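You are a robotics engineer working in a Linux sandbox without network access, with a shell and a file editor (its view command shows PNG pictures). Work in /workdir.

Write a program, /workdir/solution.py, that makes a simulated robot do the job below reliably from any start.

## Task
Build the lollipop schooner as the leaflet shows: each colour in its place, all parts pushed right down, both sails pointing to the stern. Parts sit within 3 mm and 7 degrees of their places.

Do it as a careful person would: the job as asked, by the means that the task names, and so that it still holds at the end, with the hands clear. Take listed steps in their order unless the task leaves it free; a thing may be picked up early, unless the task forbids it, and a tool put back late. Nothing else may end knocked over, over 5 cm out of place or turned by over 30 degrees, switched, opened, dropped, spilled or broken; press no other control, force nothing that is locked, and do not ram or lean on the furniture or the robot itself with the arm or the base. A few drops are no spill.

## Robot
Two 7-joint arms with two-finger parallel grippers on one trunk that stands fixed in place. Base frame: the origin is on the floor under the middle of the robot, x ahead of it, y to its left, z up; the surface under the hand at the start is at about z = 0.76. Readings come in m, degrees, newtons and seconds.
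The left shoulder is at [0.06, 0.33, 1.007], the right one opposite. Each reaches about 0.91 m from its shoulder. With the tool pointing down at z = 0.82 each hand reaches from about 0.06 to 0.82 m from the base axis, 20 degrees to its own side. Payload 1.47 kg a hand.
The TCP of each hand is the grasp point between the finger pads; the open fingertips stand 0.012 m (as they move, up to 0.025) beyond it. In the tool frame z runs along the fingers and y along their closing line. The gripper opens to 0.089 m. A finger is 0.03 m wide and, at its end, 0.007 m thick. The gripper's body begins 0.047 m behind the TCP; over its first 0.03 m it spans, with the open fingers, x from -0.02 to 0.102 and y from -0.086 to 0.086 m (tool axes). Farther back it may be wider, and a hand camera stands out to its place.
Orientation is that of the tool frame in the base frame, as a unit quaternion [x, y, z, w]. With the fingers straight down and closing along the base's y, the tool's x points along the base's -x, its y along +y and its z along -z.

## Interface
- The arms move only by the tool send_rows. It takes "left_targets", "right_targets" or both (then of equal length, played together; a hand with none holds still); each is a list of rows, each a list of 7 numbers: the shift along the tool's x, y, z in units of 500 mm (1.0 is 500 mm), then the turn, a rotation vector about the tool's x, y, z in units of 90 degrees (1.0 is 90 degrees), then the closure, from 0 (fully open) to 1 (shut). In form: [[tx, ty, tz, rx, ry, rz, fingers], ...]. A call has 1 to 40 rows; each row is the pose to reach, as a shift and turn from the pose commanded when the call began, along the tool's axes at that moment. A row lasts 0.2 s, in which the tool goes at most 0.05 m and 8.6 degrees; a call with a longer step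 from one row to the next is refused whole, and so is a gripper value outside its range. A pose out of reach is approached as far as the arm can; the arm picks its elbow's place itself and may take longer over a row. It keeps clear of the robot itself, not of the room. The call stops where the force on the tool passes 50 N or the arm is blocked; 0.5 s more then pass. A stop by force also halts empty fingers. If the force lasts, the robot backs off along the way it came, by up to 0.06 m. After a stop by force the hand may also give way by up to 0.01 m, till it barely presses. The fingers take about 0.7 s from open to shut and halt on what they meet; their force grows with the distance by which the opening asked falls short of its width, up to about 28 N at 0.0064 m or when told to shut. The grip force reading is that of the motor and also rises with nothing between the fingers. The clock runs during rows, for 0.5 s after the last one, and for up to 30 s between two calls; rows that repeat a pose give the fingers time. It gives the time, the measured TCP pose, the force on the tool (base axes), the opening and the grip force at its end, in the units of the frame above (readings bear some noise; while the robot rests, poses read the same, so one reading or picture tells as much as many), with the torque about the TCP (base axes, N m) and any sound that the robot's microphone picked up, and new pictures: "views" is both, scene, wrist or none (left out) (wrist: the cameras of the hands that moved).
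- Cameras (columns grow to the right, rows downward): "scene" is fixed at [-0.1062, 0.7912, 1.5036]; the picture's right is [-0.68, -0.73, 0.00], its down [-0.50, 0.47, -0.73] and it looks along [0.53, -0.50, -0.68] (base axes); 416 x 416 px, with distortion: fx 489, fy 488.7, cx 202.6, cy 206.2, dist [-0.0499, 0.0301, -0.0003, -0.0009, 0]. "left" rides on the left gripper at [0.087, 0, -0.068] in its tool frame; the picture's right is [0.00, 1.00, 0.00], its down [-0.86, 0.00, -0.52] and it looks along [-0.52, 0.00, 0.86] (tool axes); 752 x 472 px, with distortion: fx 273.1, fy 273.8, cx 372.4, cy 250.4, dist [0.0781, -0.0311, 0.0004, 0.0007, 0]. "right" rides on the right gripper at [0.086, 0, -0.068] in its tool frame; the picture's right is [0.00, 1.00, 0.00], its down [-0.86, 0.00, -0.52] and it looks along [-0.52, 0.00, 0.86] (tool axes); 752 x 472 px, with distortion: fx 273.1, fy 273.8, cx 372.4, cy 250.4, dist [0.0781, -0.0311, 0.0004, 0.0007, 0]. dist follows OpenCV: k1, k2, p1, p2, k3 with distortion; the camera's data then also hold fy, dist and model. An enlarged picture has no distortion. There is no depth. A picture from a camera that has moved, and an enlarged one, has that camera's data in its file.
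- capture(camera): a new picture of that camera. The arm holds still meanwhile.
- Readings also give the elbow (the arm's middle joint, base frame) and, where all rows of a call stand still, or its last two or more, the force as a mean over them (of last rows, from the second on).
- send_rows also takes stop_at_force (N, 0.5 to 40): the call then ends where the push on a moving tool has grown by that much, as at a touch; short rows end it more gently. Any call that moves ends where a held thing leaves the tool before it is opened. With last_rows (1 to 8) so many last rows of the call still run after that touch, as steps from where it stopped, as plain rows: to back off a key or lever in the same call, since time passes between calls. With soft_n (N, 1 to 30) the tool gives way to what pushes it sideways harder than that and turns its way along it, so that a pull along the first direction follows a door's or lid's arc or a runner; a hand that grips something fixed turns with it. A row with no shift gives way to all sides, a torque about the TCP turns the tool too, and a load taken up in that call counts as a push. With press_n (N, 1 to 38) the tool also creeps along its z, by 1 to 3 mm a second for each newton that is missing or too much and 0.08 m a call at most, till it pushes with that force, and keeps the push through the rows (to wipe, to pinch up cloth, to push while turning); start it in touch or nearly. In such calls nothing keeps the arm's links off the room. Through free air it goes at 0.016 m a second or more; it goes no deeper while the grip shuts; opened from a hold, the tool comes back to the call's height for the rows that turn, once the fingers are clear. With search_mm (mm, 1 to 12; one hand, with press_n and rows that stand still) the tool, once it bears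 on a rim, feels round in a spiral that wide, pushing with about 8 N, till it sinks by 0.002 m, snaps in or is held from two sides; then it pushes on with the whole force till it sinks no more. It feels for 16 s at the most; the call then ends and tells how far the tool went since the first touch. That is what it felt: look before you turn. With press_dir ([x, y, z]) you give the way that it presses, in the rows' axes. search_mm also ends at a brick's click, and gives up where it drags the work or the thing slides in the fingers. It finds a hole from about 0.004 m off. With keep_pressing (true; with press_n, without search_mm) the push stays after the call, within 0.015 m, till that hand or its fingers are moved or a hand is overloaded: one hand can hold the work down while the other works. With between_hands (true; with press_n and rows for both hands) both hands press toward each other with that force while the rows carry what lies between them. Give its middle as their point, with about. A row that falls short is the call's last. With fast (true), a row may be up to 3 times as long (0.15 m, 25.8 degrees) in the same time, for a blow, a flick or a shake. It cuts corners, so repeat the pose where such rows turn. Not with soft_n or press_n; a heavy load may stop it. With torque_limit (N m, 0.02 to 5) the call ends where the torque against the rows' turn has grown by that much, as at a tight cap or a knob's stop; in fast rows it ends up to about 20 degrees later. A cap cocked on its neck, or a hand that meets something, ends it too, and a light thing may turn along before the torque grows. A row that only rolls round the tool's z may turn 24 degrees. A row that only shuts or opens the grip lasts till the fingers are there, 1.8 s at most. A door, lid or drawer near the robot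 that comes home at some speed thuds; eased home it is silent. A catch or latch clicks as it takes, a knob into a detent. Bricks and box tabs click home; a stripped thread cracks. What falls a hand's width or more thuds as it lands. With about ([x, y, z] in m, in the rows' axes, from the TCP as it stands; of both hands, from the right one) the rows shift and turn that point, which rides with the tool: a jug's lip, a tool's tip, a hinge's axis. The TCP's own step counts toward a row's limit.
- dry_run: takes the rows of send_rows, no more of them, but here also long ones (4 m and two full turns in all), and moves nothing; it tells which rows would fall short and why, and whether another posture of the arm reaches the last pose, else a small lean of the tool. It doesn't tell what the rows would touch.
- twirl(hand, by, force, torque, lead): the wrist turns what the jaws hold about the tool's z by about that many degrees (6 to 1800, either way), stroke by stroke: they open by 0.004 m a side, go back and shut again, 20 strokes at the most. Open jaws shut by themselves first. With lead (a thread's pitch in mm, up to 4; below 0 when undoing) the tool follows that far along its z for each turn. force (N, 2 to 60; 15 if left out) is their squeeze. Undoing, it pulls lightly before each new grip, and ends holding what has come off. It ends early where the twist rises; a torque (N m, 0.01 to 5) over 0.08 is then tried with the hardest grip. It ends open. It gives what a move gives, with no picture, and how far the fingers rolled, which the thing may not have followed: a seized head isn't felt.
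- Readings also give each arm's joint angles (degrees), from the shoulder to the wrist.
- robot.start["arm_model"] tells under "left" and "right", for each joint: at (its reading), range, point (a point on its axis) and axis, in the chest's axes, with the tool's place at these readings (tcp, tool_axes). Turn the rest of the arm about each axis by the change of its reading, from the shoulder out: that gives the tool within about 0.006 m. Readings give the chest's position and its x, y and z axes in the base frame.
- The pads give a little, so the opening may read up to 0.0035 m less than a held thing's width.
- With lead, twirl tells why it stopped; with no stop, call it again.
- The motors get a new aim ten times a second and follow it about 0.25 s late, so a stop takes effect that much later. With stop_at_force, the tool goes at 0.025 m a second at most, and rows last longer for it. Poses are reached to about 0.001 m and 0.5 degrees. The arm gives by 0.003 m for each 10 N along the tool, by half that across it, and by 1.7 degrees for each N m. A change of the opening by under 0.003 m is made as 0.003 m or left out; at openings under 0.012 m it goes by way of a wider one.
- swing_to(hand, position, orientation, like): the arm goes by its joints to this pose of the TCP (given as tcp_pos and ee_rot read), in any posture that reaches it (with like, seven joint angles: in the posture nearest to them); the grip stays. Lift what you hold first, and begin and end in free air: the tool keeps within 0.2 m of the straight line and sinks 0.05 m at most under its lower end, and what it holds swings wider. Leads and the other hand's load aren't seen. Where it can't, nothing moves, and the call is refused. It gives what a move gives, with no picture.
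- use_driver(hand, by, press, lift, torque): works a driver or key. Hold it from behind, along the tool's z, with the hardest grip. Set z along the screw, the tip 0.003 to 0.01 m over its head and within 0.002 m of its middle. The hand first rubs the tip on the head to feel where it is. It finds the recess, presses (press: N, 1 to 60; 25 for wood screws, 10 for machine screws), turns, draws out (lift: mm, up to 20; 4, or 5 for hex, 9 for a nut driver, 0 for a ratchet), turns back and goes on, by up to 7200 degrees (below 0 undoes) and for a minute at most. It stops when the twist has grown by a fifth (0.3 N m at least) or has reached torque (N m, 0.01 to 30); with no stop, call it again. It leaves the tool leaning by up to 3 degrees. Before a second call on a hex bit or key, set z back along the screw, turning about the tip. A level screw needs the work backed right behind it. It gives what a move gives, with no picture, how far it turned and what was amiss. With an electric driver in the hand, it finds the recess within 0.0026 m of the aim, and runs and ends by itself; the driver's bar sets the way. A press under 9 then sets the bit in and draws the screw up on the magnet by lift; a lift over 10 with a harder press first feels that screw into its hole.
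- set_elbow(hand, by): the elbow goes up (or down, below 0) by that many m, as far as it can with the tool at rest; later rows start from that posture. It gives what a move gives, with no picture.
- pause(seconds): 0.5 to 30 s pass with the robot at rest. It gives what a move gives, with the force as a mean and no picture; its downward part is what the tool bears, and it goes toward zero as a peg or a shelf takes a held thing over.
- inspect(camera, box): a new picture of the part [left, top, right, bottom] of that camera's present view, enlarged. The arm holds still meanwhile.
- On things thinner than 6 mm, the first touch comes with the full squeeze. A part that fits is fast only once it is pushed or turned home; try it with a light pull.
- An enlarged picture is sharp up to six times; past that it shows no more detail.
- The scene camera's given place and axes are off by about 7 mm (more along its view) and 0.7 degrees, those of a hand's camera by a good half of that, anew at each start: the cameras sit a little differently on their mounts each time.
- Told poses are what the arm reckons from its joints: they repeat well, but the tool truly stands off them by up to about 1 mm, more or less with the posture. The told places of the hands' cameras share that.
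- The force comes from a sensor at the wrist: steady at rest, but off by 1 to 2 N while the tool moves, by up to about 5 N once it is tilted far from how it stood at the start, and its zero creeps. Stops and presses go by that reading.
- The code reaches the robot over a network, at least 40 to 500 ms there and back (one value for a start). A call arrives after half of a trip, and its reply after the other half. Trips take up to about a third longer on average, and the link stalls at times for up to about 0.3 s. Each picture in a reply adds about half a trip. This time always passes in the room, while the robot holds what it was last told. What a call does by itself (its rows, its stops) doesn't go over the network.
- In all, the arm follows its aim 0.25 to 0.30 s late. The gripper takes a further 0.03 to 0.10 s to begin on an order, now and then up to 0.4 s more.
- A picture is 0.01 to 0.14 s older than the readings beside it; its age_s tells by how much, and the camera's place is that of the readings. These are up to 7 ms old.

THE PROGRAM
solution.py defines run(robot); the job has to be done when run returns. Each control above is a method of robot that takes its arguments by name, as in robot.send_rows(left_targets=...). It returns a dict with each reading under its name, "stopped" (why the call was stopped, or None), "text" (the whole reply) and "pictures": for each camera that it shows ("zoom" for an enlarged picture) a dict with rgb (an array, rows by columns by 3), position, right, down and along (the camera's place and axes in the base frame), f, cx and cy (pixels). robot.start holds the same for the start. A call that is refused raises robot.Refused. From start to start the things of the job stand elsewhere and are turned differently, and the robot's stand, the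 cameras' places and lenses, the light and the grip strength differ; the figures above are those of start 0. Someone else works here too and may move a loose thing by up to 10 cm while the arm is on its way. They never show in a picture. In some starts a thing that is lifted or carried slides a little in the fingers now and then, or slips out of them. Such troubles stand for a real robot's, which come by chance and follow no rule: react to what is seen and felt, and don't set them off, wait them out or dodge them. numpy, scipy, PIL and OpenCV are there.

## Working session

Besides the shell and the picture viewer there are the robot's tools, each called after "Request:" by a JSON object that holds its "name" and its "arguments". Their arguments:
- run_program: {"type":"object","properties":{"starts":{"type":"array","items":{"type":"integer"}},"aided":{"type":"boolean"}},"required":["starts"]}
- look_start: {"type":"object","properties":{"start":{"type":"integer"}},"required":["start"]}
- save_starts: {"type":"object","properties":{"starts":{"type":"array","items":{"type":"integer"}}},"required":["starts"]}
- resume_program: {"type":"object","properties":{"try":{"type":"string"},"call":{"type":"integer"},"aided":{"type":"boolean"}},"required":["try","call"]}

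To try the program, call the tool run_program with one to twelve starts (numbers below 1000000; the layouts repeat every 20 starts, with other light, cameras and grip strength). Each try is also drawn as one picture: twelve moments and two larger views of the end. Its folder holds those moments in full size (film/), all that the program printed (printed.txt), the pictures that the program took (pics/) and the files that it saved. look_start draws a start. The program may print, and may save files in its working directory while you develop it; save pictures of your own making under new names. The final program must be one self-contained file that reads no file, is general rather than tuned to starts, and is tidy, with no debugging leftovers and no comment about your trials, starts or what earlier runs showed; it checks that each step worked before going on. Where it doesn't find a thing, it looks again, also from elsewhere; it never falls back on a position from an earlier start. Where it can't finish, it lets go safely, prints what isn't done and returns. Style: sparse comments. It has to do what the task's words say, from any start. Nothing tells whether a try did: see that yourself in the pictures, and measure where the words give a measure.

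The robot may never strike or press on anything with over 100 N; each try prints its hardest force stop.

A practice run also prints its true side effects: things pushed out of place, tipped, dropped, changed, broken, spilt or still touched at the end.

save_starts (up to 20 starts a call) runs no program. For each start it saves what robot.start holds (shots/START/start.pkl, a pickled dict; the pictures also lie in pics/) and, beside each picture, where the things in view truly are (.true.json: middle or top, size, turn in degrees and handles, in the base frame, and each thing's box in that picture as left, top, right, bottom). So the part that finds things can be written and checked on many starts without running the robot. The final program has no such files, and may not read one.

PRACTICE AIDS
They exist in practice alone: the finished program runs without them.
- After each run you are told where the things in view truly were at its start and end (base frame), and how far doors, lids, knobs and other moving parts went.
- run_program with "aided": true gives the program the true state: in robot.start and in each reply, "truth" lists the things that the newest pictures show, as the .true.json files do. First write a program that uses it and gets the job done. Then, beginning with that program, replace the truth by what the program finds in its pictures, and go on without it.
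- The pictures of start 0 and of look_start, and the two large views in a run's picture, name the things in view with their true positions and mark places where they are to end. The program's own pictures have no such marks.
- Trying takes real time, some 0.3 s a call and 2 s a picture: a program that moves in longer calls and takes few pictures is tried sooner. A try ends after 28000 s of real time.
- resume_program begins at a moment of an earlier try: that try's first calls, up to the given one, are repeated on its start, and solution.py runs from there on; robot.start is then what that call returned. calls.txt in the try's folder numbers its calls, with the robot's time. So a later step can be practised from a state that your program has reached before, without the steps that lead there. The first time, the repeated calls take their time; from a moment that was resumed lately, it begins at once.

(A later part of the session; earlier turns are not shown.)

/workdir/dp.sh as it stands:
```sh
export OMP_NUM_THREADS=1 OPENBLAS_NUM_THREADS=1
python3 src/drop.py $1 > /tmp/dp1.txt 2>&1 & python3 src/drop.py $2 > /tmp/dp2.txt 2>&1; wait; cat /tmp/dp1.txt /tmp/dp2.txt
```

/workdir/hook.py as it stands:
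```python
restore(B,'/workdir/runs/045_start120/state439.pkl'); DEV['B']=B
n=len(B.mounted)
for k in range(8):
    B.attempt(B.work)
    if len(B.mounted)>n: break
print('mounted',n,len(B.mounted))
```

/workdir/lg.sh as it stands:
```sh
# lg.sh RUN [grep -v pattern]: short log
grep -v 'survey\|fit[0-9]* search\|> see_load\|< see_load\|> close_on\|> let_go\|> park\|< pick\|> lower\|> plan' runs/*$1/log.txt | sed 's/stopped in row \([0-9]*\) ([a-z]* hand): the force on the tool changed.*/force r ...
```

Request:
{"name": "resume_program", "arguments": {"try": "045_start120", "call": 439, "aided": true}}

```text
start 120: the program ran to its end; ended at 928 s after 44 calls; force stops 0; side effects: none; picture: runs/046_start120/film.png
truly, at the start (base frame, m): boat hull middle [0.454, 0.245, 0.789], turned 10.0 degrees; mast middle [0.381, 0.524, 0.867], turned -88.0 degrees; red sail middle [0.529, 0.442, 0.817], turned -88.0 degrees; yellow pennant middle [0.411, 0.579, 0.779], turned -171.0 degrees; mast middle [0.383, 0.449, 0.867], turned -88.0 degrees; white sail middle [0.463, 0.449, 0.817], turned -88.0 degrees; blue pennant middle [0.332, 0.611, 0.779], turned -73.0 degrees; red lollipop middle [0.502, 0.009, 0.782], turned -16.0 degrees; teal lollipop middle [0.484, -0.072, 0.778], turned -14.0 degrees; teal lollipop middle [0.494, -0.095, 0.778], turned 170.0 degrees; red lollipop middle [0.528, -0.125, 0.811], turned -89.0 degrees; white cabin middle [0.425, 0.023, 0.786], turned 24.0 degrees; small lifebuoy middle [0.456, -0.139, 0.775], turned 69.0 degrees; red rudder middle [0.401, -0.076, 0.775], turned -105.0 degrees; lollipop board middle [0.453, -0.096, 0.785], turned -89.0 degrees; rigging board middle [0.452, 0.507, 0.782],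 turned -88.0 degrees
truly, at the end (base frame, m): boat hull middle [0.454, 0.245, 0.789], turned 10.0 degrees; mast middle [0.528, 0.258, 0.881], turned -114.0 degrees; red sail middle [0.496, 0.252, 0.904], turned 11.0 degrees; yellow pennant middle [0.51, 0.255, 0.97], turned 10.0 degrees; mast middle [0.427, 0.24, 0.881], turned -114.0 degrees; white sail middle [0.386, 0.231, 0.903], turned 12.0 degrees; blue pennant middle [0.409, 0.236, 0.969], turned 10.0 degrees; red lollipop middle [0.505, 0.22, 0.825], turned -95.0 degrees; teal lollipop middle [0.493, 0.285, 0.825], turned -54.0 degrees; teal lollipop middle [0.458, 0.212, 0.825], turned 51.0 degrees; red lollipop middle [0.445, 0.278, 0.825], turned 127.0 degrees; white cabin middle [0.372, 0.23, 0.827], turned 10.0 degrees; small lifebuoy middle [0.373, 0.231, 0.842], turned -170.0 degrees; red rudder middle [0.306, 0.219, 0.799], turned 10.0 degrees; schooner leaflet middle [0.72, 0.18, 0.893], turned -90.0 degrees; rigging board middle [0.451, 0.507, 0.782], turned -88.0 degrees
mounted 12 13
calls 42 time 927 real 1172 cpu 10
```

```bash
cd /workdir && bash lg.sh 046_start120 | grep -v 'hull sup' | cut -c1-130; rm hook.py; cat chk.py; bash lg.sh 045_start130 | sed -n '66,95p' | cut -c1-140
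```

```text
 0 0 > recover 
 2 857 > set_down left
 2 857 < park True 
 2 857 < plan 1.15 left cost 1.2 w14 tilts [3, 14] at[ 5.1 -0. 29.1] 
 7 870 STOP send_rows force row 13
 9 873 > locate yellow pennant
 9 873 > look_over [510.6 484.1 785. ] 0.125 0
 19 890 fit1 look_over rigging board sup 0.80/1040 moved[-0.7 0.2 -0.8] 0.1deg err[ 0.3 0.4 -0.3] tilt 0/0
 19 890 < plan 1.4 left cost 1.4 w14 tilts [9, 14] at[ 5.1 -0. 29.1] 
 19 890 > mount yellow pennant fore pennant left cost 1.4 w14 tilts [9, 14] at[ 5.1 -0. 29.1]
 19 890 > pick yellow pennant left cost 1.4 w14 tilts [9, 14] at[ 5.1 -0. 29.1]
 19 890 < park True 
 23 898 fit3 look_again yellow pennant sup 0.83/169 moved[-0.3 -0.1 0.1] 2.1deg err[-0. 0.6 -0.6] tilt 20/19
 25 903 < close_on True width 14.0
 28 910 > insert left fore pennant 
 34 918 fit4 see_load yellow pennant sup 0.78/222 moved[ 0.1 -0.2 0.2] 3.4deg err[-0.4 0.2 -0.7] tilt 2/3
 34 918 fit4 see_load mast sup 0.66/248 moved[-1. -1.2 0.4] 0.8deg err[-0. -0.4 -0.1] tilt 1/1
 37 920 fit5 see_load yellow pennant sup 0.73/206 moved[-0.4 -0.2 -0.5] 1.7deg err[-1. -0.5 -1.2] tilt 2/1
 37 920 fit5 see_load mast sup 0.67/249 moved[-0.5 0.1 -0.6] 0.1deg err[-0.5 -0.3 -0.6] tilt 1/1
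 38 924 STOP send_rows force row 8
 38 924 < lower True left [ 0.6 -0.1 -0.1] F[-0.1 0.2 0.8] w14.0
 38 924 < insert True 
 40 927 > verify left fore pennant
 42 927 fit6 verify yellow pennant sup 0.79/311 moved[-0.1 0.1 -1.1] 2.8deg err[-0.7 -0.3 -1.6] tilt 4/4
 42 927 fit6 verify mast sup 0.63/172 moved[-1.1 -0.4 -0.1] 0.6deg err[-1.6 -0.8 -0.7] tilt 2/1
 42 927 < verify None high -0.2 aside 2.2 twist 0.2 lean 2.3
 42 927 END real 1172 cpu 10
# chk.py < text: errors of the true end poses against the hull
import re,sys,numpy as np
P={'red rudder':[(-124,0,-11)],'white cabin':[(-57.5,0,17.5)],'small lifebuoy':[(-57.5,0,32)],'mast':[(0,0,71),(102,0,71)],'red lollipop':[(22,33,15),(70,-33,15)],'teal lollipop':[(70,33,15),(22,-33,15)],
'white sail':[(-41.5,0,94)],'red sail':[(102-31.5,0,94)],'blue pennant':[(-16.5,0,160)],'yellow pennant':[(85.5,0,160)]}
for l in sys.stdin:
    it=[(n.strip(),np.array(eval(p))*1e3,float(a)) for n,p,a in re.findall(r'([a-z ]+) middle (\[[^\]]*\]), turned (-?[\d.]+)',l)]
    if not it: continue
    _,h,a=[i for i in it if i[0]=='boat hull'][0]; r=np.radians(a); R=np.array([[np.cos(r),-np.sin(r),0],[np.sin(r),np.cos(r),0],[0,0,1]]); o=h-R@[25,0,0]; o[2]=810
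    s=[]
    for n,p,b in it:
        if n in P:
            d=min(((p-o)@R-q for q in P[n]),key=np.linalg.norm); k={'white cabin':180,'small lifebuoy':90}.get(n,360); t=0 if 'mast' in n or 'lolli' in n else (b-a+k/2)%k-k/2
            s.append(f"{n.split()[0][0]}{n.split()[-1][:3]} {np.hypot(*d[:2]):.1f}/{d[2]:.0f}/{t:.0f}")
    print(len(s),'; '.join(s))
 133 271 fit25 see_load cabin sup 0.75/311 moved[ 0. -0.3 0.3] 0.2deg err[-0.6 0.5 0.4] tilt 0/0
 133 271 fit25 see_load hull sup 0.84/224 moved[-0.1 0.2 0.2] 0.0deg err[-0.8 0.9 0.7] tilt 0/0
 134 273 STOP send_rows force row 5
 135 274 STOP send_rows force row 3
 136 277 STOP send_rows stopped in row 3 (left hand): it sank and bears again, or is held from two sides
 136 277 < lower True left [-0.6 0.5 -1. ] F[ 0.4 -0.5 0.8] w41.6
 136 277 < insert True 
 138 280 > verify left cabin
 140 280 fit26 verify cabin sup 0.79/368 moved[0. 0.5 0.3] 0.3deg err[-0.3 0.9 1. ] tilt 0/0
 140 280 fit26 verify hull sup 0.83/295 moved[-0.1 0. 0.2] 0.0deg err[-1. 0.9 0.7] tilt 0/0
 140 280 < verify None high 0.2 aside 0.4 twist 0.1 lean 0.3
 140 280 < plan 3.32 left cost 3.3 w40 tilts [9, 15] at[ 0. -1. 19.6] 
 140 280 > mount lifebuoy lifebuoy left cost 3.3 w40 tilts [9, 15] at[ 0. -1. 19.6]
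 140 280 > pick lifebuoy left cost 3.3 w40 tilts [9, 15] at[ 0. -1. 19.6]
 142 288 < park True 
 146 292 fit27 look_again lifebuoy sup 0.85/260 moved[0.3 1.5 0.6] 1.2deg err[0.4 1.5 0.5] tilt 21/21
 148 298 < close_on True width 40.0
 151 305 > insert left lifebuoy 
 154 310 fit28 see_load lifebuoy sup 0.76/483 moved[-0.3 -0.7 1.3] 0.6deg err[-0.5 0.4 0.8] tilt 1/1
 154 310 fit28 see_load hull sup 0.87/56 moved[0.1 0.4 0.2] 0.0deg err[-0.9 1.3 0.7] tilt 0/0
 157 312 fit29 see_load lifebuoy sup 0.74/508 moved[-0. -0. 0.] 0.1deg err[-0.6 0.5 1.2] tilt 0/0
 157 312 fit29 see_load hull sup 0.88/74 moved[0.1 0.3 0.2] 0.1deg err[-0.8 1.6 0.7] tilt 0/0
 158 315 STOP send_rows force row 6
 159 316 STOP send_rows force row 3
 160 334 STOP send_rows None {'press_n': 8, 'search_mm': 4, 'press_dir': [-0.2509971714674876, 0.008007824888241333, 0.9679546965927074]}
 160 334 < lower True left [-6.4 4.6 -2.8] F[-6.1 -2.9 8.4] w42.0
 160 334 < insert True 
 162 337 > verify left lifebuoy
 164 337 fit30 verify lifebuoy sup 0.73/520 moved[-6.1 3.9 0.5] 0.8deg err[-0.5 0.9 0.6] tilt 0/0
 164 337 fit30 verify hull sup 0.82/161 moved[-3.2 3.4 0.1] 1.7deg err[0. 2. 0.6] tilt 0/0
```

```bash
cd /workdir && for r in runs/040_* runs/045_*; do echo "$r: $(awk '/> insert/{p=$6" "$7" "$8} /search_mm/{printf "[%s] ", p} /< lower False/{printf "MISS(%s) ", p}' $r/log.txt)"; done; grep -h "< verify None" runs/040_*/log.txt runs/045_*/log.txt | awk '{print $9}' | sort -n | tail -12 | tr '\n' ' '; grep -c "noroute\|REFUSED" runs/04[05]_*/log.txt
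```

```text
runs/040_start101: MISS(fore starboard lollipop) MISS(fore starboard lollipop) 
runs/040_start103: [cabin  ] MISS(aft port lollipop) 
runs/040_start106: 
runs/040_start108: MISS(aft port lollipop) MISS(aft port lollipop) MISS(aft port lollipop) MISS(fore port lollipop) MISS(fore port lollipop) MISS(aft starboard lollipop) 
runs/040_start115: [foremast  ] 
runs/040_start118: [cabin  ] 
runs/045_start120: MISS(fore starboard lollipop) 
runs/045_start122: MISS(fore starboard lollipop) MISS(fore starboard lollipop) MISS(fore starboard lollipop) 
runs/045_start124: [cabin  ] 
runs/045_start129: [cabin  ] MISS(aft port lollipop) MISS(aft port lollipop) 
runs/045_start130: [cabin  ] [lifebuoy  ] MISS(fore starboard lollipop) MISS(fore starboard lollipop) MISS(aft starboard lollipop) 
runs/045_start131: MISS(fore starboard lollipop) 
1.2 1.2 1.3 1.3 1.4 1.4 1.6 1.7 1.7 2.0 2.4 2.7 runs/040_start101/log.txt:7
runs/040_start103/log.txt:0
runs/040_start106/log.txt:0
runs/040_start108/log.txt:1
runs/040_start115/log.txt:0
runs/040_start118/log.txt:2
runs/045_start120/log.txt:14
runs/045_start122/log.txt:0
runs/045_start124/log.txt:0
runs/045_start129/log.txt:0
runs/045_start130/log.txt:0
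runs/045_start131/log.txt:1
```

```bash
cd /workdir && ls runs/045_start122; cat runs/045_start122/printed.txt | head; python3 chk.py <<'E'
boat hull middle [0.497, 0.251, 0.789], turned -102.0 degrees; mast middle [0.481, 0.176, 0.881], turned -135.0 degrees; red sail middle [0.488, 0.207, 0.904], turned -102.0 degrees; yellow pennant middle [0.485, 0.193, 0.97], turned -102.0 degrees; mast middle [0.502, 0.277, 0.881], turned -112.0 degrees; white sail middle [0.512, 0.319, 0.904], turned -103.0 degrees; blue pennant middle [0.506, 0.296, 0.97], turned -102.0 degrees; red lollipop middle [0.454, 0.214, 0.825], turned 112.0 degrees; teal lollipop middle [0.465, 0.26, 0.825], turned 138.0 degrees; teal lollipop middle [0.52, 0.199, 0.825], turned -155.0 degrees; red lollipop middle [0.531, 0.247, 0.825], turned 110.0 degrees; white cabin middle [0.514, 0.332, 0.827], turned -102.0 degrees; small lifebuoy middle [0.514, 0.331, 0.842], turned -102.0 degrees; red rudder middle [0.528, 0.397, 0.799], turned -102.0 degrees
boat hull middle [0.476, 0.263, 0.789], turned -92.0 degrees; mast middle [0.474, 0.186, 0.881], turned -145.0 degrees; red sail middle [0.475, 0.218, 0.905], turned -92.0 degrees; yellow pennant middle [0.474, 0.203, 0.97], turned -91.0 degrees; mast middle [0.476, 0.29, 0.881], turned -117.0 degrees; white sail middle [0.478, 0.332, 0.904], turned -92.0 degrees; blue pennant middle [0.477, 0.308, 0.97], turned -91.0 degrees; red lollipop middle [0.508, 0.265, 0.825], turned -54.0 degrees; teal lollipop middle [0.508, 0.218, 0.825], turned -45.0 degrees; teal lollipop middle [0.442, 0.268, 0.825], turned 138.0 degrees; red lollipop middle [0.441, 0.219, 0.825], turned -176.0 degrees; white cabin middle [0.478, 0.346, 0.827], turned 88.0 degrees; small lifebuoy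 middle [0.478, 0.346, 0.842], turned -92.0 degrees; red rudder middle [0.48, 0.413, 0.799], turned -92.0 degrees
boat hull middle [0.454, 0.245, 0.789], turned 10.0 degrees; mast middle [0.528, 0.258, 0.881], turned -114.0 degrees; red sail middle [0.496, 0.252, 0.904], turned 11.0 degrees; yellow pennant middle [0.51, 0.255, 0.97], turned 10.0 degrees; mast middle [0.427, 0.24, 0.881], turned -114.0 degrees; white sail middle [0.386, 0.231, 0.903], turned 12.0 degrees; blue pennant middle [0.409, 0.236, 0.969], turned 10.0 degrees; red lollipop middle [0.505, 0.22, 0.825], turned -95.0 degrees; teal lollipop middle [0.493, 0.285, 0.825], turned -54.0 degrees; teal lollipop middle [0.458, 0.212, 0.825], turned 51.0 degrees; red lollipop middle [0.445, 0.278, 0.825], turned 127.0 degrees; white cabin middle [0.372, 0.23, 0.827], turned 10.0 degrees; small lifebuoy middle [0.373, 0.231, 0.842], turned -170.0 degrees; red rudder middle [0.306, 0.219, 0.799], turned 10.0 degrees
E
```

```text
calls.txt
film
film.png
log.txt
ov
pics
printed.txt
solution.py
state109.pkl
state134.pkl
state161.pkl
state184.pkl
state209.pkl
state250.pkl
state292.pkl
state323.pkl
state346.pkl
state353.pkl
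state385.pkl
state429.pkl
state65.pkl
state87.pkl
Trouble: the blue pennant is not where it was.
The schooner is built.
calls 442 time 914 real 1244 cpu 133
13 mmas 0.3/0/0; rsai 0.7/0/0; ypen 1.3/0/0; mmas 1.6/0/0; wsai 3.2/0/-1; bpen 4.4/0/0; rlol 1.4/0/0; tlol 0.9/0/0; tlol 1.1/0/0; rlol 1.1/0/0; wcab 0.3/-0/0; slif 0.7/0/0; rrud 0.3/0/0
13 mmas 0.7/0/0; rsai 0.8/1/0; ypen 0.5/0/1; mmas 2.2/0/0; wsai 2.6/0/0; bpen 3.6/0/1; rlol 1.1/0/0; tlol 1.3/0/0; tlol 1.4/0/0; rlol 0.5/0/0; wcab 1.0/-0/0; slif 1.0/0/0; rrud 1.6/0/0
13 mmas 1.9/0/0; rsai 2.9/0/1; ypen 3.6/0/0; mmas 2.5/0/0; wsai 3.5/-1/2; bpen 4.5/-1/0; rlol 1.0/0/0; tlol 0.5/0/0; tlol 1.2/0/0; rlol 1.1/0/0; wcab 1.0/-0/0; slif 0.4/0/0; rrud 1.3/0/0
```

```bash
cd /workdir; sed -n '137,221p' src/c_shapes.py; cat > /tmp/ends.txt <<'E'
boat hull middle [0.497, 0.251, 0.789], turned -102.0 degrees; mast middle [0.481, 0.176, 0.881], turned -135.0 degrees; red sail middle [0.488, 0.207, 0.904], turned -102.0 degrees; yellow pennant middle [0.485, 0.193, 0.97], turned -102.0 degrees; mast middle [0.502, 0.277, 0.881], turned -112.0 degrees; white sail middle [0.512, 0.319, 0.904], turned -103.0 degrees; blue pennant middle [0.506, 0.296, 0.97], turned -102.0 degrees
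boat hull middle [0.476, 0.263, 0.789], turned -92.0 degrees; mast middle [0.474, 0.186, 0.881], turned -145.0 degrees; red sail middle [0.475, 0.218, 0.905], turned -92.0 degrees; yellow pennant middle [0.474, 0.203, 0.97], turned -91.0 degrees; mast middle [0.476, 0.29, 0.881], turned -117.0 degrees; white sail middle [0.478, 0.332, 0.904], turned -92.0 degrees; blue pennant middle [0.477, 0.308, 0.97], turned -91.0 degrees
boat hull middle [0.454, 0.245, 0.789], turned 10.0 degrees; mast middle [0.528, 0.258, 0.881], turned -114.0 degrees; red sail middle [0.496, 0.252, 0.904], turned 11.0 degrees; yellow pennant middle [0.51, 0.255, 0.97], turned 10.0 degrees; mast middle [0.427, 0.24, 0.881], turned -114.0 degrees; white sail middle [0.386, 0.231, 0.903], turned 12.0 degrees; blue pennant middle [0.409, 0.236, 0.969], turned 10.0 degrees
boat hull middle [0.443, 0.09, 0.789], turned -92.0 degrees; mast middle [0.444, 0.117, 0.881], turned -126.0 degrees; red sail middle [0.442, 0.047, 0.904], turned -92.0 degrees; yellow pennant middle [0.442, 0.033, 0.97], turned -92.0 degrees; mast middle [0.441, 0.015, 0.881], turned -126.0 degrees; white sail middle [0.446, 0.16, 0.903], turned -92.0 degrees; blue pennant middle [0.445, 0.136, 0.97], turned -93.0 degrees
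boat hull middle [0.49, 0.242, 0.789], turned -91.0 degrees; mast middle [0.49, 0.167, 0.881], turned -140.0 degrees; red sail middle [0.49, 0.199, 0.904], turned -91.0 degrees; yellow pennant middle [0.49, 0.185, 0.97], turned -90.0 degrees; mast middle [0.491, 0.269, 0.881], turned -125.0 degrees; white sail middle [0.491, 0.312, 0.903], turned -91.0 degrees; blue pennant middle [0.491, 0.288, 0.97], turned -90.0 degrees
boat hull middle [0.51, 0.115, 0.789], turned -136.0 degrees; mast middle [0.457, 0.063, 0.881], turned -149.0 degrees; red sail middle [0.48, 0.086, 0.904], turned -135.0 degrees; yellow pennant middle [0.47, 0.076, 0.97], turned -135.0 degrees; mast middle [0.53, 0.134, 0.881], turned -126.0 degrees; white sail middle [0.56, 0.164, 0.904], turned -135.0 degrees; blue pennant middle [0.543, 0.147, 0.97], turned -135.0 degrees
E
sed -i 's|{np.hypot(\*d\[:2\]):.1f}/|{d[0]:.1f},{d[1]:.1f}/|' chk.py; python3 chk.py < /tmp/ends.txt
```

```text
def hole(r, x, y, z):
    return Piece(rod(r, z - 0.3, z + 0.04, x, y, 20), DARK)


# The hull's frame: origin on the deck at the main mast's hole, x to the bow.
DECK, BOARD = 50, 9
HOLES = [(-110, 0, 3.9), (0, 0, 4.9), (102, 0, 4.9), (22, 33, 2.4), (22, -33, 2.4), (70, 33, 2.4), (70, -33, 2.4)]


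def hull_shape():
    outline = [(-124, 34), (-86, 44), (-26, 50), (34, 50), (84, 45), (124, 32.5), (174, 2)]

    def ring(z, k=1.0, j=1.0):
        return [(25 + j * (x - 25), s * k * y, z) for x, y in outline for s in (-1, 1)]

    pieces = [Piece(ring(0) + ring(-2.5), WOOD), Piece(ring(-2.5) + ring(-29, 0.97, 0.99), NAVY, True),
              Piece(ring(-29, 0.97, 0.99) + ring(-DECK, 0.72, 0.88), RED, True)]
    pieces += [Piece(rod(4, 0, 9, x), WOOD, True) for x in (-70.5, -44.5)]
    return Shape(pieces + [hole(r, x, y, 0) for x, y, r in HOLES], 7)


def rudder_shape():
    return Shape([Piece(bevelled((-25, 13), (-7, 7), (0, 16), 1), RED),
                  Piece(plate([(-17, 0.5), (-25, 0.5), (-41, -22), (-41, -38), (-17, -38)], 3), RED),
                  Piece(lathe([(3.5, 0.5), (3.5, -17), (2, -18.5)]), WOOD)])


def cabin_shape():
    pieces = [Piece(box((-25, 25), (-19, 19), (0, 22)), WHITE), Piece(bevelled((-27, 27), (-21, 21), (22, 26), 0.5), BROWN),
              Piece(lathe([(7.5, 26), (7.5, 33), (5.5, 35)]), BROWN)]
    for x in (-14, 0, 14):
        pieces.append(Piece([(x + a, z, 11.5 + b) for a, b, z in rod(4.6, -19.3, 19.3, sides=16)], NAVY))
    return Shape(pieces, 3)


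def buoy_shape():
    section = [(9.5, -4), (11.5, -6), (18, -6), (20, -4), (20, 4), (18, 6), (11.5, 6), (9.5, 4)]
    cuts = np.add.outer(np.arange(0, 360, 90), [-15.7, 0, 15.7, 30.4, 45, 59.6]).ravel()
    return Shape([Piece([r * level(a) + z * Z for r, z in section for a in ends], RED if k % 6 < 2 else WHITE)
                  for k, ends in enumerate(zip(cuts, np.roll(cuts, -1)))])


def mast_shape():
    return Shape([Piece(lathe([(3, -23), (4.5, -21), (4.5, 0)]), WOOD, True), Piece(lathe([(8, 0), (8, 44), (7, 45)]), BROWN),
                  Piece(lathe([(5, 45), (5, 148.5), (3.5, 150)]), BROWN),
                  Piece(lathe([(3, 150), (3, 162.5), (0.8, 165)]), YELLOW)], 3, True)


def lollipop_shape(colour):
    def zone(a, b, n):
        return lathe([(13.1 * np.cos(t), 13.1 * np.sin(t)) for t in np.radians(np.linspace(a, b, n))])

    return Shape([Piece(zone(19, 88, 7), colour), Piece(zone(-19, 19, 4), WHITE), Piece(zone(-88, -19, 7), colour),
                  Piece(lathe([(2, -12), (2, -64), (1.2, -65)], sides=16), WHITE)], round_=True)


def sail_shape(foot, colour, stripe):
    def strip(z0, z1):
        rear = np.interp([z0, z1], [6.5, 98], [-foot, -14.5])
        return [(-9, z0), (-9, z1), (rear[0], z0), (rear[1], z1)]

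    pieces = [Piece(rod(9, 0, 50), colour), Piece(rod(5.5, -0.04, 50.04), ANY),
              Piece(plate(strip(6.5, 98) + strip(1.5, 6.5), 1.5), colour)]
    return Shape(pieces + [Piece(plate(strip(z, z + 9.5), 1.7), stripe) for z in (18, 38, 58)], 3.5)


def pennant_shape(colour):
    return Shape([Piece(lathe([(7, 0), (7, 19), (5, 21)]), colour),
                  Piece(plate([(-6.5, 1.5), (-6.5, 19), (-40, 11.5), (-40, 10.5)], 1), colour),
                  Piece(rod(4.5, -0.04, 1), ANY)], 1.5)


def board_shape(fittings):
    return Shape([Piece(box((-120, 120), (-135, 135), (-BOARD, 0)), WOOD)] + fittings, 9)


def lollipop_board():
    pieces = [Piece(box((58, 92), (-113, 113), (0, 27)), WOOD), Piece(box((-65, -25), (-117, -82), (0, 42)), WOOD)]
    return board_shape(pieces + [hole(2.4, 75, y, 27) for y in (-90, -30, 30, 90)] + [hole(3.9, -45, -95, 42)])


def rigging_board():
    pieces = [Piece(box((-88, -52), (-75, 39), (0, 27)), WOOD)] + [hole(4.9, -70, y, 27) for y in (19, -56)]
    pieces += [Piece(rod(5, 0, 36, x, -100, 12), WOOD, True) for x in (10, 75)]
    return board_shape(pieces + [Piece(rod(2.5, 0, 15, x, 60, 12), WOOD, True) for x in (10, 75)])
6 mmas -0.3,-0.1/0/0; rsai -0.6,0.3/0/0; ypen -1.3,0.3/0/0; mmas -1.5,-0.5/0/0; wsai -3.1,0.5/0/-1; bpen -4.4,-0.6/0/0
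6 mmas 0.0,0.7/0/0; rsai -0.5,0.6/1/0; ypen -0.5,0.1/0/1; mmas -2.0,-0.9/0/0; wsai -2.5,-0.4/0/0; bpen -3.5,-0.6/0/1
6 mmas -1.9,-0.0/0/0; rsai -2.9,-0.4/0/1; ypen -3.6,0.1/0/0; mmas -2.5,-0.2/0/0; wsai -2.9,-2.0/-1/2; bpen -4.4,-1.0/-1/0
6 mmas -2.0,0.1/0/0; rsai -2.5,0.5/0/0; ypen -3.5,1.0/0/0; mmas -2.0,0.6/0/0; wsai -3.6,0.6/-1/0; bpen -4.5,0.4/0/-1
6 mmas -2.0,1.3/0/0; rsai -2.5,0.8/0/0; ypen -3.5,1.0/0/1; mmas -2.0,0.5/0/0; wsai -3.5,-0.2/-1/0; bpen -4.5,0.2/0/1
6 mmas -2.8,0.6/0/0; rsai -3.8,0.0/0/1; ypen -4.6,0.3/0/1; mmas -2.6,0.2/0/0; wsai -3.5,-0.5/0/1; bpen -4.5,-0.1/0/1
```

```bash
cd /workdir && ls hook.py; ./build.sh src/zdev.py
```

```text
ls: cannot access 'hook.py': No such file or directory
```

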